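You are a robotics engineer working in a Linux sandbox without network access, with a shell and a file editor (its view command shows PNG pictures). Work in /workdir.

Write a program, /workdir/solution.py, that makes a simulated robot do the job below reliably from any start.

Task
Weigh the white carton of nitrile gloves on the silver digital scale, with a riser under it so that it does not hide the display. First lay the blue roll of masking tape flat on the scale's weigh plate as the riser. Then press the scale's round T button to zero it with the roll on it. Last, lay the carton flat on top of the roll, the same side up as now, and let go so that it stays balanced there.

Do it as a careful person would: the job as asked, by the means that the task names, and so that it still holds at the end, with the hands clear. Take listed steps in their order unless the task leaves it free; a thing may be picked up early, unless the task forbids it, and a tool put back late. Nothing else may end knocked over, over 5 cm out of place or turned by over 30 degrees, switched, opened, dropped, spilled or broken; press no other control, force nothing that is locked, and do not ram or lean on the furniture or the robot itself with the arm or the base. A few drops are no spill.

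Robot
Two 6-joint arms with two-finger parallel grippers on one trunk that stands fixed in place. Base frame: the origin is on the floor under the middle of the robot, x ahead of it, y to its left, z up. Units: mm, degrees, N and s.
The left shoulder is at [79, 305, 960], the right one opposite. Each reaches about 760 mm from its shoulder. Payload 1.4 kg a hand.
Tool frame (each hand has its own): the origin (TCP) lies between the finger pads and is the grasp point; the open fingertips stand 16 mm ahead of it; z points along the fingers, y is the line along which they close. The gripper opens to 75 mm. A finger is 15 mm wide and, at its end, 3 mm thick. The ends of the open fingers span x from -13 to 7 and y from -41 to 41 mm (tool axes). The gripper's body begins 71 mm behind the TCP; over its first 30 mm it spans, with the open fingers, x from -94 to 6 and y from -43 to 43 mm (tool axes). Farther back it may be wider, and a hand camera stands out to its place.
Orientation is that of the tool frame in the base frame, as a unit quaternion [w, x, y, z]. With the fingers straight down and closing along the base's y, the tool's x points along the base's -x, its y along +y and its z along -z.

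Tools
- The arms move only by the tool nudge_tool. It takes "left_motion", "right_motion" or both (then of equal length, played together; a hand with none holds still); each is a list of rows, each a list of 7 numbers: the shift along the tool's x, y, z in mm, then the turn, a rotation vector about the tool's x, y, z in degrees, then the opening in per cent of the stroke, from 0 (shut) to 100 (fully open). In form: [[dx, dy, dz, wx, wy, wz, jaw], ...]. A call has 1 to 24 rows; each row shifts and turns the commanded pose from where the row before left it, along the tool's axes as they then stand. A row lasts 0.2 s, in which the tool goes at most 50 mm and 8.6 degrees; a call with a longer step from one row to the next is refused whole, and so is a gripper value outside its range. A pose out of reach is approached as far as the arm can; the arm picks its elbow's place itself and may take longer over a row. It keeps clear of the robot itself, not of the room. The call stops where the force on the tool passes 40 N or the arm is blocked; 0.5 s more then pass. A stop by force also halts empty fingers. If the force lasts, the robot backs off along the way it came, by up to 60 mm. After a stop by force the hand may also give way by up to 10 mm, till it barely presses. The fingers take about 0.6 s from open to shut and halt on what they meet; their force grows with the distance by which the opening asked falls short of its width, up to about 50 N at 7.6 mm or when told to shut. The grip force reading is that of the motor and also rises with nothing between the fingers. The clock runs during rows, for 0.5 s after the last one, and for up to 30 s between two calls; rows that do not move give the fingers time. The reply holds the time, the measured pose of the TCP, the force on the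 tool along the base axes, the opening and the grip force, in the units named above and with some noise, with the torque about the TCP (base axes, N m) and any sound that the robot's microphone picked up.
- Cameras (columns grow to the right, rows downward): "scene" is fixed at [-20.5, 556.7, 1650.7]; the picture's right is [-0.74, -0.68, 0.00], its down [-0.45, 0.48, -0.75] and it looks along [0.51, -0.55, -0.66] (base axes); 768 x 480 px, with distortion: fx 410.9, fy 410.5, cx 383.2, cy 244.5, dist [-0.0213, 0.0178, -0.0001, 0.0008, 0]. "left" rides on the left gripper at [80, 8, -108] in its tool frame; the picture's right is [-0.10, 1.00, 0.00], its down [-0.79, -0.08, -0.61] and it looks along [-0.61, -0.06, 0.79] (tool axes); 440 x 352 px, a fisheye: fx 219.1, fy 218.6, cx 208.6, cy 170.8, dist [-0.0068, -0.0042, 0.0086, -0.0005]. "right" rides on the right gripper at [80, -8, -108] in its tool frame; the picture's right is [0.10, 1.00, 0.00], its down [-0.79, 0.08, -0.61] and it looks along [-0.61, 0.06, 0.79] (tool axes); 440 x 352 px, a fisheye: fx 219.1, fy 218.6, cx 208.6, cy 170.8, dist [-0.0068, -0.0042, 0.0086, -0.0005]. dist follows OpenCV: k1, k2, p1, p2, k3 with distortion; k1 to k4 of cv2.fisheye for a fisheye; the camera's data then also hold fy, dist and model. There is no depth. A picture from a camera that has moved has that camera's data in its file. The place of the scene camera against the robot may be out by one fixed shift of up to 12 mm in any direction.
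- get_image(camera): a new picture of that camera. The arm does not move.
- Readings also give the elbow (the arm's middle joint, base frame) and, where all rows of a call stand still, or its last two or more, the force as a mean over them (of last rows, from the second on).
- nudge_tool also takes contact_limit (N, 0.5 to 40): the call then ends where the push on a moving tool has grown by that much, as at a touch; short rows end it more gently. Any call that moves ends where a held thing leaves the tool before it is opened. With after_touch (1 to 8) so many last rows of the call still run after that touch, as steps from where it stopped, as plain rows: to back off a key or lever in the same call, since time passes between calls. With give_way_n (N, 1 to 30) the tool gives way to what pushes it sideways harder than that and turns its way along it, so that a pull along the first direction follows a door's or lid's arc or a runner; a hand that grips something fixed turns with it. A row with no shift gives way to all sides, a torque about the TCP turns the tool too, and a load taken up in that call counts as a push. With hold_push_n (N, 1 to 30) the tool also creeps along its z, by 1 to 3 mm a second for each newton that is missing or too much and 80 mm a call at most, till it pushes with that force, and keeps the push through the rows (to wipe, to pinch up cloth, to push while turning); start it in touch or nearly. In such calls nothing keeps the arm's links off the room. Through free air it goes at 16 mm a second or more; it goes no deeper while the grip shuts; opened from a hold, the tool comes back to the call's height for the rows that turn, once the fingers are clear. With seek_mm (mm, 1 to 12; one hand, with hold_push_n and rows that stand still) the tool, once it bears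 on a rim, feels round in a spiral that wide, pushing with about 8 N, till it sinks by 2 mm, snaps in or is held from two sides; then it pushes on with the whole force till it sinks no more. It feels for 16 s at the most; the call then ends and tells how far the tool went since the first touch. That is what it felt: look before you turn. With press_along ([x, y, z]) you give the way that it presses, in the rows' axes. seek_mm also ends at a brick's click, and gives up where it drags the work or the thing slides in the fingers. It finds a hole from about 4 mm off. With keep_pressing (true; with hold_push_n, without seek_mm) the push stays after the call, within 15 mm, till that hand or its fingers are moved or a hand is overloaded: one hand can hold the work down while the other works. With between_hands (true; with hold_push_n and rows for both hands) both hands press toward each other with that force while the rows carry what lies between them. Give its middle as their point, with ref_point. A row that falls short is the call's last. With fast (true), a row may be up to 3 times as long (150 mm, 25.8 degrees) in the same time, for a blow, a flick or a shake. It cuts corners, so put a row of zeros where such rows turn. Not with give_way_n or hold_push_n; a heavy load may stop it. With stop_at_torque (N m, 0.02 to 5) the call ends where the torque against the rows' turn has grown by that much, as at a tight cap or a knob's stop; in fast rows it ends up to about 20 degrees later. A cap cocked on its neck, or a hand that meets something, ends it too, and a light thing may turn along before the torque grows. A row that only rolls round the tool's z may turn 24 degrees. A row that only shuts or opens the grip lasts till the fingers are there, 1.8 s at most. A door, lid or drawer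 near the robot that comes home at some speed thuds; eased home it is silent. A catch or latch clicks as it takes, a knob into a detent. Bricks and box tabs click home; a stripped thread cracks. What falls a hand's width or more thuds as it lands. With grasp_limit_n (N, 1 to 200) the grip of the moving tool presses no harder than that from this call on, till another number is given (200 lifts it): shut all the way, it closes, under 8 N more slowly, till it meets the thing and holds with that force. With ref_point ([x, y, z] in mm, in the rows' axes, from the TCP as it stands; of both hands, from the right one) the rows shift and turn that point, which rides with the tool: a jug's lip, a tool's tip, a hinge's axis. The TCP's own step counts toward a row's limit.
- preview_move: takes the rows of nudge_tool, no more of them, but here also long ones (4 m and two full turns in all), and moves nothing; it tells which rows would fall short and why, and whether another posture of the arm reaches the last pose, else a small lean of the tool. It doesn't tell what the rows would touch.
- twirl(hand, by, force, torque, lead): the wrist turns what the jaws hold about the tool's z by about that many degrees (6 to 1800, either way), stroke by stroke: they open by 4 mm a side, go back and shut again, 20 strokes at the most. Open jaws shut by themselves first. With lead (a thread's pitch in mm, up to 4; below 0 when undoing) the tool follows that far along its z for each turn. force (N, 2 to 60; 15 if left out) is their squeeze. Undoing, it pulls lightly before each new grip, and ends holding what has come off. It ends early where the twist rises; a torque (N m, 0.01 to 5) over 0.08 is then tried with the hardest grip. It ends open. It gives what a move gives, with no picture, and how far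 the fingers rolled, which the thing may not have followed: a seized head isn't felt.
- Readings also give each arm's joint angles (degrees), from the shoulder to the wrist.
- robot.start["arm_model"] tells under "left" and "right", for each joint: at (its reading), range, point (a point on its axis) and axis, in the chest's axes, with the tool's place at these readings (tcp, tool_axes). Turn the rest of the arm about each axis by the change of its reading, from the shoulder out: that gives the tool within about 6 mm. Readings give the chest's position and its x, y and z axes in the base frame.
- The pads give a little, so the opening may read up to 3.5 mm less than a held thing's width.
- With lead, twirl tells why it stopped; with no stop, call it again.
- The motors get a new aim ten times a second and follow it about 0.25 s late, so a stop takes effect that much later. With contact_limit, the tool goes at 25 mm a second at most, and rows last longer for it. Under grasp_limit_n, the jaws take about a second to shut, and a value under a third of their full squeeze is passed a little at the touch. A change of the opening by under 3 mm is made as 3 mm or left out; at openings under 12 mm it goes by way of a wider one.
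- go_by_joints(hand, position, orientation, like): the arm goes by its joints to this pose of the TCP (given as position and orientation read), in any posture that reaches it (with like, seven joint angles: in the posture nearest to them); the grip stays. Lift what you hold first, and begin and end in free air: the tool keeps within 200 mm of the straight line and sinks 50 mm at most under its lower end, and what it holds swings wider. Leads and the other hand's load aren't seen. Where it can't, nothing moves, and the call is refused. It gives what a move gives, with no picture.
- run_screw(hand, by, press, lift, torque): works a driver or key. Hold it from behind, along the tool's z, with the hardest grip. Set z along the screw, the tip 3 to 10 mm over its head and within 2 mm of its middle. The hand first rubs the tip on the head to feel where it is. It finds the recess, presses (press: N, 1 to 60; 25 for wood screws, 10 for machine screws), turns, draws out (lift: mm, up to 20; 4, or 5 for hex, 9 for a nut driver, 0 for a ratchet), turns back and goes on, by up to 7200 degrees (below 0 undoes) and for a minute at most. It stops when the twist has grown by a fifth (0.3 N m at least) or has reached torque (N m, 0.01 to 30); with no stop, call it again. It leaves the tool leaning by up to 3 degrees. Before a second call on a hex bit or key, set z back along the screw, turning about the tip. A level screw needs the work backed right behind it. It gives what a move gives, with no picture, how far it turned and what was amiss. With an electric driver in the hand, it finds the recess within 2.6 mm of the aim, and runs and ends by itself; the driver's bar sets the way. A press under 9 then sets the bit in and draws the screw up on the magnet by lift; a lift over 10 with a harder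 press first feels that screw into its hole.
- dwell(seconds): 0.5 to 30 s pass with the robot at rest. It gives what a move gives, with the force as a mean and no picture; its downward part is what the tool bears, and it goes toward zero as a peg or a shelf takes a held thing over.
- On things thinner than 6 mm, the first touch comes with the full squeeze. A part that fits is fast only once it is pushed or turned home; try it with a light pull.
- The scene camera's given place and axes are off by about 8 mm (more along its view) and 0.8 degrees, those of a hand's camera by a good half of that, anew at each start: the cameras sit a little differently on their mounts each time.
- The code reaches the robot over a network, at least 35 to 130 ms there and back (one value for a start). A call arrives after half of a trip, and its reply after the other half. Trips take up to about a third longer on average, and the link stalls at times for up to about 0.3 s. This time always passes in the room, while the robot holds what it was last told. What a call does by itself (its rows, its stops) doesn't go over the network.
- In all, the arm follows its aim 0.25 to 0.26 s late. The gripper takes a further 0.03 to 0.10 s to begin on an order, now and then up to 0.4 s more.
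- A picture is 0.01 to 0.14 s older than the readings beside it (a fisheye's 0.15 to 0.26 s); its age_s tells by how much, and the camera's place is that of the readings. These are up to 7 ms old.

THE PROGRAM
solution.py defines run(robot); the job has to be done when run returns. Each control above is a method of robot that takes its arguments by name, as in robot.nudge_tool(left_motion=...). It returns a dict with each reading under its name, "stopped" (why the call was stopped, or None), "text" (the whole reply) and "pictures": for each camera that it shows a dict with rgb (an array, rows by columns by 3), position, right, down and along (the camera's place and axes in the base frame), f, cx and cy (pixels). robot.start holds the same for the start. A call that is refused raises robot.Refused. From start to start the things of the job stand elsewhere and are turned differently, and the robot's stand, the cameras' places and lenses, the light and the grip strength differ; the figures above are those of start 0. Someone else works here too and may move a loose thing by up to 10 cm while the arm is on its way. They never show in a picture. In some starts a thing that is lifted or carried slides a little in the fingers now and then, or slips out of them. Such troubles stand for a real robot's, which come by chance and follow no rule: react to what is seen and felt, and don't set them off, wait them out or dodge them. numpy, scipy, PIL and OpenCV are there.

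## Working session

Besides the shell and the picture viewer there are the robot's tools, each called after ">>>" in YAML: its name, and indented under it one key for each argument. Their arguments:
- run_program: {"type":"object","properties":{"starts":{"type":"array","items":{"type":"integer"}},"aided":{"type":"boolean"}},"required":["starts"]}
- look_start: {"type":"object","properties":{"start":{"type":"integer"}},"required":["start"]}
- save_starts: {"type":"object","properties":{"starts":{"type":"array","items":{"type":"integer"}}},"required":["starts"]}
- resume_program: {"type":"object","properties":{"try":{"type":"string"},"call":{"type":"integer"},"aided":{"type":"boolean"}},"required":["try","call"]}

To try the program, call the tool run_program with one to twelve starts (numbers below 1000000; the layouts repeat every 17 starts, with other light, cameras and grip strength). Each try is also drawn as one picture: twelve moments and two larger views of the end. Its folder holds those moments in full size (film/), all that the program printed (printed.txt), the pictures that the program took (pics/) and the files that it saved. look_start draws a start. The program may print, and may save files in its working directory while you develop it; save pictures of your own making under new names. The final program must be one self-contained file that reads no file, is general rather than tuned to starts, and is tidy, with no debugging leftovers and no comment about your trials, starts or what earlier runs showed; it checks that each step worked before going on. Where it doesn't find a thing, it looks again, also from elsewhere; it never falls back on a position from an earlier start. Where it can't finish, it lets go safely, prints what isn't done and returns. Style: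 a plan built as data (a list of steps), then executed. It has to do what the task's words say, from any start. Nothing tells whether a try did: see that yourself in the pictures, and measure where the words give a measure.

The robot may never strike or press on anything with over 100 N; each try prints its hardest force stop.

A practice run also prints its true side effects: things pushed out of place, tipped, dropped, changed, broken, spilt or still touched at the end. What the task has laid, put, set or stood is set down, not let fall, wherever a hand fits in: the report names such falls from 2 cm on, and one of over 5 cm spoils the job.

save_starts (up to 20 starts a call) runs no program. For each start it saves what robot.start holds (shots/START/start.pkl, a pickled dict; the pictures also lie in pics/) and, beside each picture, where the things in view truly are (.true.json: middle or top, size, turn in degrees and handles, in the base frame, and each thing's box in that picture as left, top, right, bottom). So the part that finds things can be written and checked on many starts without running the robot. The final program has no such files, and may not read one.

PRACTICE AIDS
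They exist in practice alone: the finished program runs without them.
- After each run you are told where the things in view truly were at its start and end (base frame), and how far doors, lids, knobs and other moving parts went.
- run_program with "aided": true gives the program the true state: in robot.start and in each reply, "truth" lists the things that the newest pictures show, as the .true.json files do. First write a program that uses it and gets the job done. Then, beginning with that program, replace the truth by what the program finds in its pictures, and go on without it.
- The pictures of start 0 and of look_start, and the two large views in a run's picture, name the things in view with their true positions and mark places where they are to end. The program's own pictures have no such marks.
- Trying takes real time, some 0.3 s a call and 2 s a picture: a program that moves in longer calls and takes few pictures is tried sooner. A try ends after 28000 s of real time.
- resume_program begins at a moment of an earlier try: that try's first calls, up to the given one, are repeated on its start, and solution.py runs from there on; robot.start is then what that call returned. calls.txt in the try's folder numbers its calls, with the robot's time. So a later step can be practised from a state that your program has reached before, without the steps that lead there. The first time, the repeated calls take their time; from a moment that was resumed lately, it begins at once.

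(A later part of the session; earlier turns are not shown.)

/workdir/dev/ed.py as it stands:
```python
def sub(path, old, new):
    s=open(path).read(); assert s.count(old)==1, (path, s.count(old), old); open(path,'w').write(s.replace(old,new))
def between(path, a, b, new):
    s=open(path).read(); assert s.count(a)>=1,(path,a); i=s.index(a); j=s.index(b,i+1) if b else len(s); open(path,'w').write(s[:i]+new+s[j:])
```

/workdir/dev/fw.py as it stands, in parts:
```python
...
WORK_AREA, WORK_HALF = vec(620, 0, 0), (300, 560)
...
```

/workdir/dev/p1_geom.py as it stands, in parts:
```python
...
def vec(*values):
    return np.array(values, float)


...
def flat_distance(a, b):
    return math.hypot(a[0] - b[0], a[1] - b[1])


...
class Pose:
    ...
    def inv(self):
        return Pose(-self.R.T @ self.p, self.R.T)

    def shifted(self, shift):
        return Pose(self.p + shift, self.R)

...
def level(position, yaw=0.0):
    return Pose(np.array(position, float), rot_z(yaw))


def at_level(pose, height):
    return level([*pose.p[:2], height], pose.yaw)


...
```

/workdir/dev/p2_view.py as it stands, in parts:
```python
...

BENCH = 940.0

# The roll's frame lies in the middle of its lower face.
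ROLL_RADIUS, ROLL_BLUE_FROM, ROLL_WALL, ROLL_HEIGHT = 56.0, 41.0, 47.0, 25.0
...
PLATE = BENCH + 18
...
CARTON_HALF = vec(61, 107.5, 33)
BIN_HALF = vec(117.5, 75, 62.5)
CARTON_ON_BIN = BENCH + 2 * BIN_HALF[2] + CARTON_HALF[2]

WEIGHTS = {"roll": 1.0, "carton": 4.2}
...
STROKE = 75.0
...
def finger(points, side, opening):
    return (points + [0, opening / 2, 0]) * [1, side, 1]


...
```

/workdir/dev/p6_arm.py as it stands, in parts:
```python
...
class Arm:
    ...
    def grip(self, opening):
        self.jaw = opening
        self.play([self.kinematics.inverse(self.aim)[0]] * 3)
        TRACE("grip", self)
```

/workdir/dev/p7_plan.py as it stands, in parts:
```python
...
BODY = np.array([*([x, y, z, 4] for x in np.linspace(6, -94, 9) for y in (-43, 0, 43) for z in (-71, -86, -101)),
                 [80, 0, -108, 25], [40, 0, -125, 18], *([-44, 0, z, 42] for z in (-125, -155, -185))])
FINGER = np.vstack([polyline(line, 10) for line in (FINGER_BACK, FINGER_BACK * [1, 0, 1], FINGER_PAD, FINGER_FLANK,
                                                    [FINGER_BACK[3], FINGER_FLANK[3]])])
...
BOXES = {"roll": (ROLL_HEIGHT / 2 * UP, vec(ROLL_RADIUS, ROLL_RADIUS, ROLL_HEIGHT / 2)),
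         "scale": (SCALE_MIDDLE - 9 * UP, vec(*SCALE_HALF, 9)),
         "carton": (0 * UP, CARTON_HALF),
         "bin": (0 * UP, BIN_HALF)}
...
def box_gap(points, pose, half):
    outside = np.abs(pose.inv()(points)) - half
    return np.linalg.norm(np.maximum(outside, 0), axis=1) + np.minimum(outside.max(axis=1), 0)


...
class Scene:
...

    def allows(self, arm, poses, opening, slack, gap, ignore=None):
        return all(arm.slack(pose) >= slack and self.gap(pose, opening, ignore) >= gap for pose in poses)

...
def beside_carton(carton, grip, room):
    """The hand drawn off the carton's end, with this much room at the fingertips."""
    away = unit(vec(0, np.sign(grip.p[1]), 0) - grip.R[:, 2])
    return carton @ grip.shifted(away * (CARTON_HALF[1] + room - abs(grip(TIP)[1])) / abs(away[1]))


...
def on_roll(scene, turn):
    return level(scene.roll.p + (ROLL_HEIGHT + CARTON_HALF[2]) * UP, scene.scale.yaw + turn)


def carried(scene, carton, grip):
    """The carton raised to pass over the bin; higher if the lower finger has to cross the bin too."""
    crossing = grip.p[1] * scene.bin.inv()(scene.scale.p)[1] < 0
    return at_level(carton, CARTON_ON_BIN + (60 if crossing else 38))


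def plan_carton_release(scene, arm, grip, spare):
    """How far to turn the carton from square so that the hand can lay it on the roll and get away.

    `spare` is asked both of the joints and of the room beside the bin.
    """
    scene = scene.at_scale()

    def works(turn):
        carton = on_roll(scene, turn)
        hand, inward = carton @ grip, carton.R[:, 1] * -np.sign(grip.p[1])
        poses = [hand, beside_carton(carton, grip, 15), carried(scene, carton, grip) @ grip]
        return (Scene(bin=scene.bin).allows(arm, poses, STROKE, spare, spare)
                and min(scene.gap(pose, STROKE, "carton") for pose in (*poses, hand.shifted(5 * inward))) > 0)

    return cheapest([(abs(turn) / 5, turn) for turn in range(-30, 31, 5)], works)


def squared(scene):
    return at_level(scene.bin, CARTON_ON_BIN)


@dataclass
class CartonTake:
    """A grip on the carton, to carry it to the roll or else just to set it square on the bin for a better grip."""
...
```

```bash
cd /workdir/dev; sed -n 420,640p p8_job.py
```

```text
    def display_shows_zero(self):
        """Read the display; only if it cannot be read does the button's click have to do."""
        view = self.watch_button((120, 120))
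        widths = [view and lit_width(view, self.scene.scale)]
        view = self.inspect_plate()
        widths.append(view and lit_width(view, self.scene.scale))
        TRACE("width", widths, self.arm.heard)
        self.insist_on_roll(20)
        legible = [width for width in widths if width and width > ZERO_WIDTH[0]]
        zero = legible[0] < ZERO_WIDTH[1] if legible else "click" in self.arm.heard
        if zero:
            self.vain_presses = 0
        return zero

    # The carton

    def lay_carton(self):
        self.get_carton()
        self.carry_carton()

    def get_carton(self):
        """Take hold of the carton such that it can go on the roll."""
        self.sweep_for_carton(self.scene_view(), None)
        for _ in range(8):
            take = plan_carton(self.scene, self.by_preference(), self.tried_grips)
            TRACE("grip plan", take and (take.arm.hand, take.grip(TIP).round(), round(heading(take.grip.R[:, 2])), take.squaring))
            if not take:
                self.look_at_carton()
                continue
            self.use(take.arm)
            if not take.squaring and self.plate_seen_by is not take.arm:
                self.inspect_plate()
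                self.insist_on_roll(20)
            if self.face_carton(take):
                self.tried_grips.append((take.arm, np.sign(take.grip.p[1])))
                self.take_carton(take.grip)
                if not take.squaring:
                    return
                self.put_down(squared(self.scene))
                self.sweep_for_carton(self.scene_view(), None)
        raise Trouble("no grip on the carton is within reach")

    def look_at_carton(self):
        arm = self.arm
        self.travel(arm, resting(arm, heading(outward(arm, self.scene.carton.p))).shifted(40 * UP))
        if not self.see_carton(arm.look(), arm):
            self.search("carton")

    def face_carton(self, take):
        """Go up to the carton's printed side; returns whether the take still suits what is seen from there."""
        arm, scene = take.arm, self.scene
        arm.grip(STROKE)
        for room in (90, 40):
            self.travel(arm, facing_carton(scene.carton, take.grip, room))
            self.sweep_for_carton(self.scene_view(), None)
            if not self.see_carton(arm.look(), arm):
                self.search("carton")
                return False
            if math.isinf(take.cost(scene, 6)):
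                return False
        return True

    def take_carton(self, grip):
        arm, scene = self.arm, self.scene
        self.travel(arm, facing_carton(scene.carton, grip, 40), within=5)
        self.carton_grip = grip
        self.straddle_carton(grip)
        self.grasp("carton", arm.pose.inv() @ scene.carton, 0 * UP, 50)
        self.look_in_hand()
        arm.loosen(0.5)

    def straddle_carton(self, grip):
        """Pass the fingers over and under the carton's end, from a run-up that has ended at just the right height."""
        arm, scene = self.arm, self.scene

        def miss(goal):
            arm.move(goal(), step=10)
            was = scene.carton
            if not self.see_carton(arm.look(), arm, near=True) or has_moved(was, scene.carton):
                raise Trouble("the carton is not where it was")
            TRACE("miss", arm.pose(TIP) - goal()(TIP))
            return arm.pose(TIP) - goal()(TIP)

        arm.move(beside_carton(scene.carton, grip, 22), step=25)
        miss(lambda: beside_carton(scene.carton, grip, 15))
        for _ in range(6):
            off = miss(lambda: beside_carton(scene.carton, grip, 6))
            if abs(off[2]) < 1.6 and np.linalg.norm(off) < 5:
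                break
            arm.move(beside_carton(scene.carton, grip, 17), step=15)
        for goal in (lambda: beside_carton(scene.carton, grip, -9), lambda: scene.carton @ grip):
            for _ in range(3):
                if np.linalg.norm(miss(goal)) < 5:
                    break
        if np.linalg.norm(arm.pose.p - (scene.carton @ grip).p) > 10:
            raise Trouble("the fingers did not get around the carton's end")

    def carton_goal(self):
        turn = plan_carton_release(self.scene, self.arm, self.carton_grip, 2)[1]
        if turn is None:
            raise Trouble(f"the {self.arm.hand} hand cannot bring the carton to the roll")
        return on_roll(self.scene, turn)

    def sight_roll(self):
        """Hold the carton short of the roll so as to see that below it; returns whether it is found."""
        arm, scene = self.arm, self.scene
        view = self.look_in_hand()
        for spread in (1.0, 1.5, 0.5):
            over = carried(scene, self.carton_goal(), self.carton_grip) @ self.load.held.inv()
            stands = [over.shifted(spread * vec(-back, aside, 0)) for back in (30, 60, 90) for aside in (0, -40, 40)]
            stands = [stand for stand in stands if scene.allows(arm, [stand], STROKE, 6, 10, "carton")]
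            arm.move(self.vantage(view, scene.roll(ROLL_OUTLINE), stands or [over]), step=160)
            view = self.look_in_hand()
            if self.see_roll(view, arm):
                return True
        return False

    def carry_carton(self):
        """Lay the held carton on the roll.

        The display is out of sight on the way, so a roll that seems off the plate's middle may only be a
        misreading of the arm. The plate is then inspected anew, and the next try allows for more.
        """
        arm, scene, grip, roll = self.arm, self.scene, self.carton_grip, self.scene.roll
        arm.move(arm.pose, weight=WEIGHTS["carton"], touching=True)
        self.bring(carried(scene, scene.carton, grip), step=60, within=8)
        if not (self.sight_roll() and self.roll_lies_within(self.roll_leeway)):
            self.plate_seen_by, self.roll_leeway = None, self.roll_leeway + 12
            raise Trouble("the roll does not show in the middle of the plate")
        scene.scale = scene.scale.shifted((scene.roll.p - roll.p) * [1, 1, 0])
        self.bring(carried(scene, self.carton_goal(), grip), step=160)
        self.bring(self.carton_goal().shifted(30 * UP), step=80)
        self.look_in_hand()
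        carton = self.carton_goal()
        self.bring(carton.shifted(12 * UP), step=60, within=4)
        self.set_down(carton)

    def carton_is_on_roll(self):
        scene = self.scene
        if not self.see_carton(self.arm.look(), self.arm):
            self.search("carton")
        TRACE("offset", scene.roll.inv()(scene.carton.p))
        return (flat_distance(scene.carton.p, scene.roll.p) < 22 and slant(scene.carton) < 1
                and abs(scene.carton.p[2] - on_roll(scene, 0).p[2]) < 8)

    def clear_hands(self):
        for arm in self.arms:
            self.rest(arm)

    def hands_are_clear(self):
        return all(self.scene.gap(arm.pose, arm.opening) > 25 for arm in self.arms)


@dataclass
class Step:
    what: str
    act: Callable
    worked: Callable = None
    tries: int = 2


PLAN = [
    Step("look over the bench", Job.survey),
    Step("raise the hands", Job.raise_hands, Job.hands_are_up),
    Step("find the scale, the roll and the carton", Job.find_things, Job.things_are_found),
    Step("lay the roll on the weigh plate", Job.lay_roll, Job.roll_is_on_plate, tries=8),
    Step("zero the scale with its T button", Job.press_button, Job.display_shows_zero, tries=6),
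    Step("lay the carton on the roll", Job.lay_carton, Job.carton_is_on_roll, tries=5),
    Step("take the hands clear", Job.clear_hands, Job.hands_are_clear),
]


def attempt(job, what, action):
    """Whether the action ran through and did not answer False."""
    try:
        return action(job) in (None, True)
    except (Trouble, job.robot.Refused, np.linalg.LinAlgError, cv2.error) as trouble:
        print(f"While trying to {what}: {trouble}.")
        return False


def carry_out(job, step):
    """Try the step once and check it; returns whether it is safe to go on."""
    TRACE("step", step.what)
    if attempt(job, step.what, step.act) and (not step.worked or attempt(job, step.what, step.worked)):
        job.done.add(step.act)
        return True
    print(f"This has not worked yet: {step.what}.")
    return any(attempt(job, "let go", Job.let_go) for _ in range(3))


def run(robot):
    job = Job(robot)
    tries = {step.what: step.tries for step in PLAN}
    while undone := [step for step in PLAN if step.act not in job.done]:
        step = undone[0]
        tries[step.what] -= 1
        if tries[step.what] < 0 or not carry_out(job, step):
            if not job.load:
                attempt(job, "take the hands clear", Job.clear_hands)
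            print("Not done: " + "; ".join(step.what for step in undone) + ".")
            return
    print("Done: the carton lies on the roll on the zeroed scale.")
```

```bash
cd /workdir/dev; cat p3_roll.py p4_scale.py p5_carton.py
```

```text
# ---------------------------------------------------------------- finding the roll

def roll_edges(view, pose):
    """The outline of the blue tape: from above with the hole in it, from low down only its flank."""
    eye = pose.inv()(view.pose.p)
    near = math.degrees(math.acos(min(1.0, ROLL_RADIUS / math.hypot(eye[0], eye[1]))))
    facing, top = heading(eye), ROLL_HEIGHT * UP
    front = arc(0 * UP, ROLL_RADIUS, facing - near + 5, facing + near - 5, 30)
    right, left = arc(0 * UP, ROLL_RADIUS, facing + near, facing - near, 2)
    lines = [front, polyline([right, right + top], 3)[1:-1], polyline([left + top, left], 3)[1:-1]] * (near > 30)
    if eye[2] > ROLL_HEIGHT + 12:
        lines += [arc(top, ROLL_BLUE_FROM)[::-1], arc(top, ROLL_RADIUS, facing + near + 5, facing - near + 355, 40)]
    else:
        lines.append(front[::-1] + top)
    return [Edge([view.blue / 0.09], line) for line in lines]


def fit_roll(view, guess, doubt):
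    reach = view.span(guess.p, 14)
    return fit_edges(view, guess, doubt, roll_edges, narrowing(reach))


def find_roll(view, expected, half):
    """The roll within `half` of its expected place, lying flat or nearly so, or None."""
    cell, top = 4.0, ROLL_HEIGHT * UP
    frame = level(expected + top)
    blue, seen = view.rectify(view.blue, frame, vec(*half) + ROLL_RADIUS, cell)
    radius = cell * np.hypot(*np.mgrid[-20:21, -20:21])

    def mean(inner, outer):
        band = np.float32((radius >= inner) & (radius <= outer))
        total, count = (cv2.filter2D(a, -1, band, borderType=cv2.BORDER_CONSTANT) for a in (blue * seen, seen))
        return total / np.maximum(count, 0.4 * band.sum())

    spare = vec(0, 0, 10, 6, 6, 0) * view.fisheye
    score = mean(ROLL_BLUE_FROM, ROLL_RADIUS) - 0.7 * mean(0, 32) - 0.3 * mean(66, 80)
    places = [expected] + [place - top for place, value in peaks(score, frame, cell, 3, 30) if value > 0.05]
    found = [fit_roll(view, level(place), level_doubt(view, place, 0.1) + spare) for place in places]
    return max((s for s in found if s.quality > 0.6), key=lambda s: s.quality, default=None)


# ---------------------------------------------------------------- finding and reading the scale

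def oblong(middle, half, spacing, corner=0.0):
    """The four sides of a rectangle without their corners, anticlockwise from the near one."""
    corners = np.array([[-1, 1, 0], [-1, -1, 0], [1, -1, 0], [1, 1, 0], [-1, 1, 0]]) * [*half, 0] + middle
    return [polyline([a + corner * unit(b - a), b - corner * unit(b - a)], spacing)
            for a, b in zip(corners, corners[1:])]


SCALE_SIDES = oblong(SCALE_MIDDLE, SCALE_HALF, 7, SCALE_CORNER)
DISPLAY_SIDES = oblong(DISPLAY, DISPLAY_HALF, 3, 2)
BUTTON_RIM = arc(BUTTON, BUTTON_RADIUS, 0, 345, 24)[::-1]


def scale_edges(view, pose):
    tint = [view.light / 0.12, view.green / 0.015]
    return [*(Edge([view.light / 0.08], side, signed=False) for side in SCALE_SIDES),
            *(Edge(tint, side, signed=False) for side in DISPLAY_SIDES), Edge([view.light / 0.2], BUTTON_RIM)]


def edge_directions(view, frame, half, cell):
    """A square-on picture of the edges as complex numbers: twice their angle, and a length up to 1."""
    slopes = []
    for image in (view.light / 0.02, view.green / 0.004):
        flat, seen = view.rectify(image, frame, half, cell)
        down, across = np.gradient(blur(flat, 0.9, seen))
        slopes.append((across + 1j * down) * cv2.erode(seen, np.ones((3, 3))))
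    return np.sum(np.square(slopes), axis=0) / (np.sum(np.abs(slopes) ** 2, axis=0) + 1)


def scale_stencil(turn, cell, reach):
    """The edge directions that the scale shows about its display, after this turn and change of size."""
    stencil = np.zeros((2 * reach + 1, 2 * reach + 1), complex)
    for lines, share in ((SCALE_SIDES, 0.4), (DISPLAY_SIDES, 0.45), ([BUTTON_RIM], 0.15)):
        for line in lines:
            places = (line - DISPLAY) @ turn.T @ [1, 1j, 0] / cell
            along = np.gradient(places)
            rows, columns = (np.round(part).astype(int) + reach for part in (places.imag, places.real))
            inside = np.abs(places) < reach
            np.add.at(stencil, (rows[inside], columns[inside]),
                      (-share / sum(map(len, lines)) * (along / np.abs(along)) ** 2)[inside])
    return stencil


def scale_guesses(view, expected, half):
    cell, reach = 2.5, 60
    frame = level(expected(DISPLAY))
    field = edge_directions(view, frame, vec(*half) + cell * reach, cell)
    spread = min(0.15, view.height_doubt(frame.p) / abs(view.pose.p[2] - PLATE))
    sizes = 1 + np.arange(-round(spread / 0.04), round(spread / 0.04) + 1) * 0.05
    tries = list(product(range(-40, 41, 4), sizes))
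    field = cv2.GaussianBlur(np.float32(np.dstack([field.real, field.imag])), (0, 0), 0.7)
    scores = []
    for yaw, size in tries:
        stencil = scale_stencil(size * rot_z(yaw), cell, reach)
        scores.append(cv2.matchTemplate(field, np.float32(np.dstack([stencil.real, stencil.imag])), cv2.TM_CCORR))
    best = np.argmax(scores, axis=0)
    for place, value in peaks(np.max(scores, axis=0), frame, cell, 4, 12):
        column, row = np.round((place - frame.p)[:2] / cell + (np.array(best.shape[::-1]) - 1) / 2).astype(int)
        yaw, size = tries[best[row, column]]
        yield level(view.pose.p + (place - view.pose.p) / size - rot_z(yaw) @ DISPLAY, yaw), value


def fit_scale(view, guess):
    reach = view.span(guess(BUTTON), 6)
    return fit_edges(view, guess, level_doubt(view, guess.p, 6), scale_edges, narrowing(reach))


def find_scale(view, expected, half):
    """The scale within `half` of its expected pose, or None."""
    fits = [(value, fit_scale(view, guess)) for guess, value in scale_guesses(view, expected, half)]
    score, best = max(((value * fit.quality, fit) for value, fit in fits), key=lambda f: f[0], default=(0, None))
    TRACE("scale score", score)
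    return best if score > 0.27 else None


def lit_width(view, scale):
    """How wide the writing on the display is, or None if it is not all in sight."""
    cell = 0.75
    light, seen = view.rectify(view.light, scale @ level(DISPLAY), DISPLAY_HALF - [4, 2.5], cell)
    if not seen.all():
        return None
    dark = blur(light, 1.0)
    dark = np.percentile(dark, 85) - dark.min(axis=1)
    inked = np.flatnonzero(dark > 0.45 * dark.max())
    TRACE("display", light, dark.max())
    return cell * np.ptp(inked) if dark.max() > 0.12 else None


# ---------------------------------------------------------------- finding the carton by its print

# The lettering on the carton, drawn in dots from no ink to full ink.
PRODUCT = """
            ..                .
           .##.              ##+ .++                    ..    .++
.#+    +#.  ++   ..          +#. .##                 .+####+  .##
+##+   ##.      .##.          .  .##                +#######. .##
+###+  ##.  ++ .####+ .++++. .+. .##   .+##+       .##+.  .+  .##   .+##+  .++   .++  ++#+.   .+##+.
+####+.##.  ## .####+ .####+ +#+ .##  .#####+      +##.       .##  +###### .##.  ##. ######. .###++
+########.  ##  .##.  .###.  +#+ .##  ##+  ##+     +##    ..  .##  ##+ .##+ +#+ .## +##  +#+++##+.
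+##+#####.  ##  .##.  .##.   +#+ .##..###++##+     +##    +#+ .## .##.  +## .##.+#+ +##++##+..####+
+##..####.  ##. .##.  .##.   +#+ .##..###++++.     .##.   +#+ .## .##.  +#+  #####  +##....   ..+##+
+##  .###.  ##. .##+  .##.   +#+ .##. +##....       +##+.+##+ .##  ##+.+##+  +###+  .##+...  ..++##+
+##   .##.  ##.  +###..##.   +#+ .##. .######       .+######. .##  .#####+    ###.   +#####. +####+.
.+.    .+   .+   .+++  ++.   .+.  ++    .+++.         .++++.   ++    +++.     .+.     ..+..   ....
"""
BRAND = """
                                         .+.
.+   ++                           .#.    .#+
.#+ .#+  ..     ..    .           .#.     .
 +#+#+  +###. .###+ .###+  +####. .#..## .#.
  ###. +#+.##.+#..   ..+#. +#++#+ .#+##. .#.
  +#+  +#  +#..###. .++##+ +#  ## .###+  .#.
  .#.  +#. +#. ..##.+#.+#+ +#  ## .####. .#.
  .#.  .####+ +###+ +#+##+ +#  ## .#..## .#.
   .     ...   ...   ..... ..  ..  .  ... ..
"""


@dataclass
class Face:
    """A printed face: its frame on the carton (x along the text, y up the text), words and stripes."""
    frame: Pose
    half: tuple
    words: list
    stripes: list

    def ink(self, cell):
        x, y = grid(self.half, cell)
        ink = np.zeros_like(x)
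        for art, middle, pitch in self.words:
            lines = art.strip("\n").split("\n")
            width = max(map(len, lines))
            dots = np.array([[" .+#".index(c) / 3 for c in line.ljust(width)] for line in lines])
            ink += ndimage.map_coordinates(dots, [(middle - y) / pitch + (len(lines) - 1) / 2,
                                                  x / pitch + (width - 1) / 2], order=1, mode="grid-constant")
        for low, high in self.stripes:
            ink += np.clip(np.minimum(y - low, high - y) / (cell / 2) + 0.5, 0, 1)
        return halved(ink)


SIDE = Face(Pose(vec(-CARTON_HALF[0], 0, 0), np.array([[0, 0, -1], [-1, 0, 0], [0, 1, 0.0]])), (102, 30),
            [(PRODUCT, -1.7, 1.71), (BRAND, 18, 1.71)], [(-33, -24.7), (29.3, 31.3)])
TOP = Face(level([0, 0, CARTON_HALF[2]], -90), (102, 27), [(PRODUCT, -2, 1.7)], [])


def detail(image, seen, sigma):
    return (blur(image, sigma, seen) - blur(image, 4 * sigma, seen)) * seen


def search_print(view, face, guess, half, cell):
    """Slide the print over the plane of the face; the best agreement and the carton's pose there."""
    ink = face.ink(cell)
    ink = detail(-ink, np.ones_like(ink), 3 / cell)
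    frame = guess @ face.frame
    image, seen = view.rectify(view.red, frame, vec(*half) + face.half, cell)
    image = detail(image, seen, 3 / cell)

    def slide(a, b):
        return np.maximum(cv2.matchTemplate(a, b, cv2.TM_CCORR), 1e-6)

    share = slide(seen, ink ** 2) / np.sum(ink ** 2)
    energy = slide(image ** 2, np.ones_like(ink)) + 4 * ink.size
    score = slide(image, ink) / np.sqrt(energy * np.sum(ink ** 2) * np.maximum(share, 0.5))
    place, value = (peaks(score, frame, cell, 1, 4 * cell) or [(frame.p, 0.0)])[0]
    return value, guess.shifted(place - frame.p)


def fit_print(view, face, guess, doubt):
    """Move the carton's pose, within `doubt`, till the print agrees with the picture."""
    twist, prior = np.zeros(6), np.diag(1 / np.square(doubt))
    pixel = 1 / view.span(guess(face.frame.p), 1)
    for sigma in np.geomspace(4, max(1.2, 0.7 * pixel), 3):
        cell = min(sigma, 3.0)
        ink = face.ink(cell)
        for _ in range(4):
            seen = view.rectify(view.red, twisted(guess, twist) @ face.frame, face.half, cell)[1]
            wanted = unit(detail(-ink, seen, sigma / cell).ravel() + 1e-9)

            def mismatch(t):
                image = view.rectify(view.red, twisted(guess, t) @ face.frame, face.half, cell)[0]
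                return unit(detail(image, seen, sigma / cell).ravel() + 1e-9) - wanted

            miss, slope = jacobian(mismatch, twist)
            weighted = slope.T * 300 / sigma
            information = weighted @ slope + prior
            twist = twist - np.linalg.solve(information, weighted @ miss + prior @ twist)
    quality = (1 - miss @ miss / 2) * min(1.0, seen.mean() / 0.22)
    return Sighting(twisted(guess, twist), np.linalg.inv(information), float(quality))


def find_carton(view, face, guess, half, depths=(0,), yaws=(0,), rolls=(0,)):
    """The carton, with that face within `half` of the guess in its own plane, or None."""
    normal = guess.R @ face.frame.R[:, 2]
    tries = [guess.turned(rot_z(yaw) @ rot(normal * roll), guess.p).shifted(normal * depth)
             for depth in depths for yaw in yaws for roll in rolls]
    cell = 3.0 if max(half) > 100 else 2.0
    hits = sorted((search_print(view, face, pose, half, cell) for pose in tries), key=lambda hit: -hit[0])
    for value, pose in hits[:3]:
        if value > 0.25:
            tilt = max(view.doubt[1], *rolls)
            found = fit_print(view, face, pose, vec(40, 40, view.height_doubt(pose.p), tilt, tilt, 8))
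            TRACE("print", value, found.quality)
            if found.quality > 0.78:
                return found
    return None


def sweep_for_side(view, height):
    return find_carton(view, SIDE, level(WORK_AREA + height * UP), (WORK_HALF[1], 40), range(-150, 151, 25),
                       (0, -20, 20))


def sweep_for_top(view, height):
    return find_carton(view, TOP, level(WORK_AREA + height * UP), WORK_HALF[::-1], yaws=range(-48, 49, 6))
```

```bash
cd /workdir/dev; cat p6_arm.py; cat fv.py pt.py build.sh
```

```text
# ---------------------------------------------------------------- an arm

class Trouble(Exception):
    """A step did not work out as it should."""


def finger_edges(view, opening):
    edges = []
    for side in (-1, 1):
        back = polyline(finger(FINGER_BACK[:4], side, opening), 3)[:-4]
        pad = polyline(finger(FINGER_PAD[:3], side, opening), 3)[1:-4]
        edges += [Edge([view.light / 0.3], line) for line in (back[::side], pad[::-side])]
    return edges


class Arm:
    """An arm and its camera. `pose` is where the hand truly is, as far as the pictures have shown.

    The true joints differ from their readings by offsets. These are estimated with a Kalman filter from
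    things that are known to lie level at a known height. The joints are soft, so the command (`aim`) leads
    them by what they give under the load, by their `friction` in the `sense` they last turned, and by a `bias`.
    """

    OFFSET_DOUBT = vec(1.0, 1.2, 1.5, 2.5, 2.0, 2.0)
    FRICTION = vec(0.19, 0.57, 0.37, 0.35, 0.26, 0.27)
    STIFFNESS = vec(80, 80, 80, 10, 10, 10)  # N m per radian
    HEAVY = 2.0

    def __init__(self, robot, hand, readings):
        self.robot, self.hand, self.readings = robot, hand, readings
        self.side = 1 if hand == "left" else -1
        self.kinematics = Kinematics(robot.start, hand)
        self.mount = self.reported.inv() @ camera_pose(robot.start["pictures"][hand])
        self.offsets, self.covariance = np.zeros(6), np.diag(self.OFFSET_DOUBT ** 2)
        self.last_look = self.joints
        self.aim, self.sense, self.friction, self.bias = self.reported, np.zeros(6), self.FRICTION, np.zeros(6)
        self.weight, self.load_at = 0.0, np.zeros(3)
        self.jaw, self.heard = STROKE, ""

    def reading(self, name):
        return self.readings[f"{self.hand}_{name}"]

    @property
    def reported(self):
        w, x, y, z = self.reading("orientation")
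        return Pose(vec(*self.reading("position")), Rotation.from_quat([x, y, z, w]).as_matrix())

    @property
    def joints(self):
        return self.kinematics.inverse(self.reported)[0]

    @property
    def pose(self):
        return self.kinematics.forward(self.joints + self.offsets)

    @property
    def opening(self):
        return self.reading("gripper_width")

    def slack(self, *poses):
        return min(self.kinematics.inverse(pose, self.offsets)[1] for pose in poses)

    # Seeing

    def effect(self, point):
        """How a thing that the camera sees at the point shifts and turns per degree of each offset."""
        joints = self.joints + self.offsets
        here = self.kinematics.forward(joints).inv()
        changes = [self.kinematics.forward(joints + e) @ here for e in np.eye(6)]
        return np.array([[*(change(point) - point), *rotvec(change.R)] for change in changes]).T

    def look(self):
        travel = np.linalg.norm(self.joints - self.last_look)
        self.loosen(0.08 + min(0.012 * travel, 0.8))
        self.last_look = self.joints
        picture = self.robot.get_image(camera=self.hand)["pictures"][self.hand]
        hand = self.pose
        effect = self.effect(hand.p)
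        spread = np.sqrt(np.diag(effect @ self.covariance @ effect.T))
        view = View(picture, hand @ self.mount, (spread[2] + 3, spread[3:5].max() + 0.5))
        solid = np.vstack([FINGER_BACK, FINGER_BACK * [1, 0, 1], FINGER_PAD])
        for side in (-1, 1):
            view.hide(hand(finger(solid, side, self.opening)))
        view.hide(hand(np.array([[x, y, z] for x in (6, -94) for y in (-66, 66) for z in (-62, -100)])))
        TRACE("look", self, picture, view)
        return view

    def find_camera(self):
        """Correct the camera's place on the gripper by where the open fingers show in its picture."""
        view = View(self.robot.get_image(camera=self.hand)["pictures"][self.hand], self.mount)
        fingers = fit_edges(view, level([0, 0, 0]), vec(5, 5, 5, 0.3, 0.3, 0.3),
                            lambda v, _: finger_edges(v, self.opening), narrowing(14))
        TRACE("fingers", self.hand, fingers.pose.p, fingers.quality)
        if fingers.quality > 0.6:
            self.mount = fingers.pose.inv() @ self.mount
        return fingers.quality > 0.6

    def loosen(self, degrees):
        self.covariance = self.covariance + np.diag((degrees * vec(0.4, 0.6, 0.7, 1, 0.8, 0.8)) ** 2)

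    def learn(self, view, sighting, height):
        """Take in that the thing just seen lies level at this height; returns its corrected pose."""
        seen, before = sighting.pose, self.pose
        miss = vec(height - seen.p[2], *rotvec(turn_between(seen.R[:, 2], UP))[:2])
        effect = self.effect(seen.p)[2:5]
        distance = np.linalg.norm(seen.p - before(self.mount.p))
        noise = sighting.covariance[2:5, 2:5] + np.diag((vec(1.0, 0.5, 0.5) * max(1, distance / 200) ** 2) ** 2)
        expected = effect @ self.covariance @ effect.T
        surprise = miss @ np.linalg.solve(expected + noise, miss)
        TRACE("surprise", float(surprise))
        gain = self.covariance @ effect.T @ np.linalg.inv(expected + noise * max(1, surprise / 25))
        self.offsets = self.offsets + gain @ miss
        self.covariance = (np.eye(6) - gain @ effect) @ self.covariance
        view.pose = self.pose @ self.mount
        TRACE("learn", self, sighting, miss)
        return self.pose @ before.inv() @ seen

    # Moving

    def give(self, joints):
        """Degrees by which each joint gives way to each newton of the load."""
        lever = jacobian(lambda q: self.kinematics.forward(q)(self.load_at)[2:], joints)[1][0]
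        return np.degrees(np.degrees(lever) / 1000 / self.STIFFNESS)

    def route(self, goal, straight, step, least=1):
        """Shares of the way to the goal with the joint readings there, starting and ending gently."""
        start = self.pose
        first, last = (self.kinematics.inverse(pose)[0] for pose in (start, goal))
        turn = rotvec(goal.R @ start.R.T)
        length = max(np.linalg.norm(goal.p - start.p), 6 * np.linalg.norm(turn), 4 * np.abs(last - first).max())
        count = max(least, math.ceil(1.6 * length / step))
        for share in 0.5 - 0.5 * np.cos(np.linspace(0, math.pi, count + 1)[1:]):
            pose = Pose(start.p + share * (goal.p - start.p), rot(share * turn) @ start.R)
            joints = self.kinematics.inverse(pose)[0] if straight else first + share * (last - first)
            yield share, joints - self.offsets

    def aims(self, route, weight):
        """Commands that keep the joints on the route against friction and a load that changes to `weight`."""
        resting, before, aims = self.joints, self.weight, []
        for share, joints in route:
            turning = np.abs(joints - resting) > 0.1
            self.sense = np.where(turning, np.sign(joints - resting), self.sense)
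            resting = np.where(turning, joints, resting)
            self.weight = before + share * (weight - before)
            aims.append(self.within_range(resting + self.lead(resting)))
        return aims

    def within_range(self, joints):
        return np.clip(joints, *(self.kinematics.range + [0.5, -0.5]).T)

    def lead(self, joints):
        return self.bias + self.sense * self.friction + (self.weight * self.give(joints) if self.weight else 0)

    def adapt(self, turned):
        """Learn from how much farther than expected the joints that turned trail their command."""
        miss = (self.kinematics.inverse(self.aim)[0] - self.joints - self.lead(self.joints)) * turned
        TRACE("adapt", self, turned, miss)
        if np.abs(miss).max() < 1.5 + 0.3 * self.weight:
            self.bias = np.clip(self.bias + 0.5 * miss, -1 - 0.3 * self.weight, 1 + 0.3 * self.weight)
            self.friction = np.clip(self.friction + 0.25 * miss * self.sense, 0.3 * self.FRICTION, 3 * self.FRICTION)

    def take_in(self, reply):
        """Note the readings; returns why the robot stopped the call, or None."""
        self.readings.update(reply)
        self.heard += reply.get("heard") or ""
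        if reply["stopped"] or any("out of reach" in key for key in reply):
            self.aim, self.sense = self.reported, np.zeros(6)
        return reply["stopped"]

    def play(self, aims):
        """Pass through these commands, one row each."""
        jaw, rows = float(100 * self.jaw / STROKE), []
        while aims or rows:
            while aims and len(rows) < 18:
                aim, aims = self.kinematics.forward(aims[0]), aims[1:]
                step, self.aim = self.aim.inv() @ aim, aim
                turn = rotvec(step.R)
                parts = math.ceil(max(np.linalg.norm(step.p) / 48, np.linalg.norm(turn) / 8.4, 1e-9))
                rows += [[*map(float, rot(-turn * i / parts) @ step.p / parts), *map(float, turn / parts), jaw]
                         for i in range(parts)]
            stopped = self.take_in(self.robot.nudge_tool(**{f"{self.hand}_motion": rows[:24]}))
            if stopped:
                return stopped
            rows = rows[24:]
        return None

    def convey(self, aims):
        """Pass through these commands by the joints: rows count as blocked while a heavy load bends the wrist."""
        for joints in aims:
            aim = self.kinematics.forward(joints)
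            x, y, z, w = map(float, Rotation.from_matrix(aim.R).as_quat())
            reply = self.robot.go_by_joints(hand=self.hand, position=aim.p.tolist(), orientation=[w, x, y, z],
                                            like=np.insert(joints, 2, 0).tolist())
            self.aim = aim
            if self.take_in(reply):
                return reply["stopped"]
        return self.take_in(self.robot.dwell(seconds=0.8))

    def move(self, goal, straight=True, step=35, within=None, touching=False, weight=None):
        """Go to the goal, there bearing `weight`; with `within`, correct the end till it is that near."""
        weight = self.weight if weight is None else weight
        for _ in range(4 if within else 1):
            least = 1 if weight > self.HEAVY else 1 + round(3 * abs(weight - self.weight))
            before, route = self.joints, list(self.route(goal, straight, step, least))
            aims = self.aims(route, weight)
            stopped = self.convey(aims) if weight > self.HEAVY else self.play(aims + aims[-1:])
            TRACE("move", self, goal, stopped)
            if touching:
                break
            if stopped:
                raise Trouble(f"the {self.hand} arm was stopped ({stopped})")
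            miss = np.linalg.norm(self.pose.p - goal.p)
            if miss > 35:
                raise Trouble(f"the {self.hand} hand was held up on its way")
            self.adapt(np.abs(route[-1][1] - before) > 0.1)
            if not within or miss < within:
                break

    def relax(self):
        """Let the command come to where the hand is, so that it neither pushes nor pulls."""
        self.weight, self.sense, self.friction, self.bias = 0.0, np.zeros(6), self.FRICTION, np.zeros(6)
        self.convey([self.within_range(self.joints)])
        TRACE("move", self, self.pose, "relax")

    def grip(self, opening):
        self.jaw = opening
        self.play([self.kinematics.inverse(self.aim)[0]] * 3)
        TRACE("grip", self)
from vt import *
import multiprocessing as mp
cv2.setNumThreads(1)
def one(s):
    st=load(s);pic=st['pictures']['scene'];v=View(pic,camera_pose(pic),(15,.8));T=truth(s)
    c=vec(*T['box of nitrile gloves']['centre']);t=time.time()
    a=sweep_for_top(v,CARTON_ON_BIN);b=sweep_for_side(v,CARTON_ON_BIN)
    return s,[f and np.r_[v.at_height(f.pose.p,1098)[:2]-c[:2],f.pose.p[2]-1098,f.pose.yaw,f.quality] for f in(a,b)],time.time()-t
if __name__=='__main__':
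    with mp.Pool(2) as P: R=P.map(one,range(40,97))
    for k in(0,1):
        E=np.array([r[1][k] for r in R if r[1][k] is not None]);print('none',[r[0] for r in R if r[1][k] is None],E.mean(0).round(2),E.std(0).round(2),np.abs(E).max(0).round(1),E[:,4].min())
    E=np.array([r[1][1]-r[1][0] for r in R if r[1][0] is not None and r[1][1] is not None]);print(E.mean(0).round(1),np.abs(E).max(0).round(1),np.mean([r[2] for r in R]))
from vt import *
rng=np.random.default_rng(int(sys.argv[1]) if len(sys.argv)>1 else 0);mode=sys.argv[2] if len(sys.argv)>2 else 'moved'
class R: pass
for s in (range(17) if mode=='moved' else (2,6,9,11,13,14,15,16)):
    r=R();r.start=load(s);arms=[Arm(r,h,dict(r.start)) for h in('left','right')]
    T=truth(s);c=vec(*T['box of nitrile gloves']['centre']);b=T['digital scale tare button']['centre']
    out=[]
    for k in range(7):
        scale=level([b[0]+104,b[1]+55,PLATE])
        if mode=='moved': d=vec(rng.uniform(-45,45),rng.uniform(-22,22),0)*(k>0);yaw=rng.uniform(-30,30)*(k>0);e=0*d
        else: d=e=vec(*rng.normal(0,15,2),0);yaw=0;scale=scale.shifted(vec(*rng.normal(0,7,2),0))
        sc=Scene(level(scale.p),scale,level(c+d,yaw),level([c[0]+e[0],c[1]+e[1],BENCH+62.5]));t=time.time()
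        k_=plan_carton(sc,arms,[])
        if k_:
            arm,g=k_.arm,k_.grip;tip=g(TIP);o=f"{arm.hand[0]}{'+' if tip[1]>0 else '-'}d{tip[0]+61:.0f}b{107.5-abs(tip[1]):.0f}s{abs(heading(g.R[:,2])):.0f}"+('SQ' if k_.squaring else f"t{plan_carton_release(sc,arm,g,12)[1]}")
        else: o='FAIL'
        out.append(f"({d[0]:.0f},{d[1]:.0f},{yaw:.0f}){o}[{time.time()-t:.0f}]")
    print(s,*out)
#!/bin/bash
# dev build (default), skew test rig, or final build
cd /workdir/dev
if [ "$1" = final ]; then cat p[0-8]_*.py | grep -v 'TRACE(' > ../solution.py
elif [ -n "$1" ]; then cat p[0-8]_*.py $1.py trace.py guard.py > ../solution.py
else cat p[0-8]_*.py trace.py guard.py > ../solution.py; fi
python3 -m py_compile ../solution.py && wc -l ../solution.py
```

```bash
cd /workdir/dev; cp -r /workdir/dev /workdir/dev_bak_1140 2>/dev/null; cat > e1.py <<'EOF'
from ed import *
sub('p2_view.py','BENCH = 940.0\n','BENCH = 940.0\nWORK_AREA, WORK_HALF = vec(620, 0, 0), (300, 560)\n')
sub('p2_view.py','CARTON_ON_BIN = BENCH + 2 * BIN_HALF[2] + CARTON_HALF[2]\n','BIN_MIDDLE = BENCH + BIN_HALF[2]\nCARTON_ON_BIN = BIN_MIDDLE + BIN_HALF[2] + CARTON_HALF[2]\n')
between('p7_plan.py','@dataclass\nclass Scene:','    def allows(self, arm','''@dataclass
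class Scene:
    """Where the things were last seen. The fixed camera's own places for two of them tell how far apart they are."""
    roll: Pose = None
    scale: Pose = None
    carton: Pose = None
    bin: Pose = None
    fixed_scale: Pose = None
    fixed_bin: Pose = None

    def at_scale(self):
        """The scene for planning at the scale: things at their known heights, and the bin placed from the scale."""
        scene = Scene(at_level(self.roll, PLATE), at_level(self.scale, PLATE), bin=self.bin)
        if self.fixed_scale and self.fixed_bin:
            placed = scene.scale @ self.fixed_scale.inv() @ self.fixed_bin
            scene.bin = placed if flat_distance(placed.p, self.bin.p) < 65 else self.bin
        return scene

    def gaps(self, hand, opening):
        """The room between the hand and the bench, and each thing on it."""
        fingers = np.vstack([finger(FINGER, side, opening) for side in (-1, 1)])
        points, radii = hand(np.vstack([BODY[:, :3], fingers])), np.r_[BODY[:, 3], np.zeros(len(fingers))]
        gaps = {name: box_gap(points, getattr(self, name) @ level(middle), half)
                for name, (middle, half) in BOXES.items() if getattr(self, name)}
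        return {name: (gap - radii).min() for name, gap in {"bench": points[:, 2] - BENCH, **gaps}.items()}

    def gap(self, hand, opening, ignore=None):
        return min(gap for name, gap in self.gaps(hand, opening).items() if name != ignore)

''')
between('p7_plan.py','def plan_carton_release(','def squared(scene)','''def plan_carton_release(scene, arm, grip, spare):
    """The cost of laying the carton on the roll and getting away, and how far to turn it from square for that.

    `spare` is the least that is asked of the joints and of the room beside the bin; more is better.
    """
    scene, best = scene.at_scale(), (math.inf, None)
    for turn in sorted(range(-30, 31, 5), key=abs):
        if abs(turn) / 5 >= best[0]:
            break
        carton = on_roll(scene, turn)
        hand, inward = carton @ grip, carton.R[:, 1] * -np.sign(grip.p[1])
        poses = [hand, beside_carton(carton, grip, 15), carried(scene, carton, grip) @ grip]
        slack = arm.slack(*poses)
        if slack >= spare:
            gaps = [scene.gaps(pose, STROKE) for pose in (*poses, hand.shifted(5 * inward))]
            room = min(gap["bin"] for gap in gaps[:-1])
            if room >= spare and min(min(gap.values()) for gap in gaps) > 0:
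                cost = abs(turn) / 5 + max(0, 25 - room) / 2 + max(0, 10 - slack) / 3
                best = min(best, (cost, turn), key=lambda option: option[0])
    return best


''')
EOF
cat ed.py; python3 e1.py; grep -n "TOPS\|BIN_HALF\[2\]" p*.py
```

```text
def sub(path, old, new):
    s=open(path).read(); assert s.count(old)==1, (path, s.count(old), old); open(path,'w').write(s.replace(old,new))
def between(path, a, b, new):
    s=open(path).read(); assert s.count(a)>=1,(path,a); i=s.index(a); j=s.index(b,i+1) if b else len(s); open(path,'w').write(s[:i]+new+s[j:])
p2_view.py:20:BIN_MIDDLE = BENCH + BIN_HALF[2]
p2_view.py:21:CARTON_ON_BIN = BIN_MIDDLE + BIN_HALF[2] + CARTON_HALF[2]
p7_plan.py:19:TOPS = {"bin": BENCH + 2 * BIN_HALF[2], "roll": PLATE + ROLL_HEIGHT, "scale": PLATE}
p7_plan.py:90:        for name, top in TOPS.items():
p8_job.py:145:            self.scene.bin = at_level(carton, BENCH + BIN_HALF[2]) @ self.carton_shift.inv()
```

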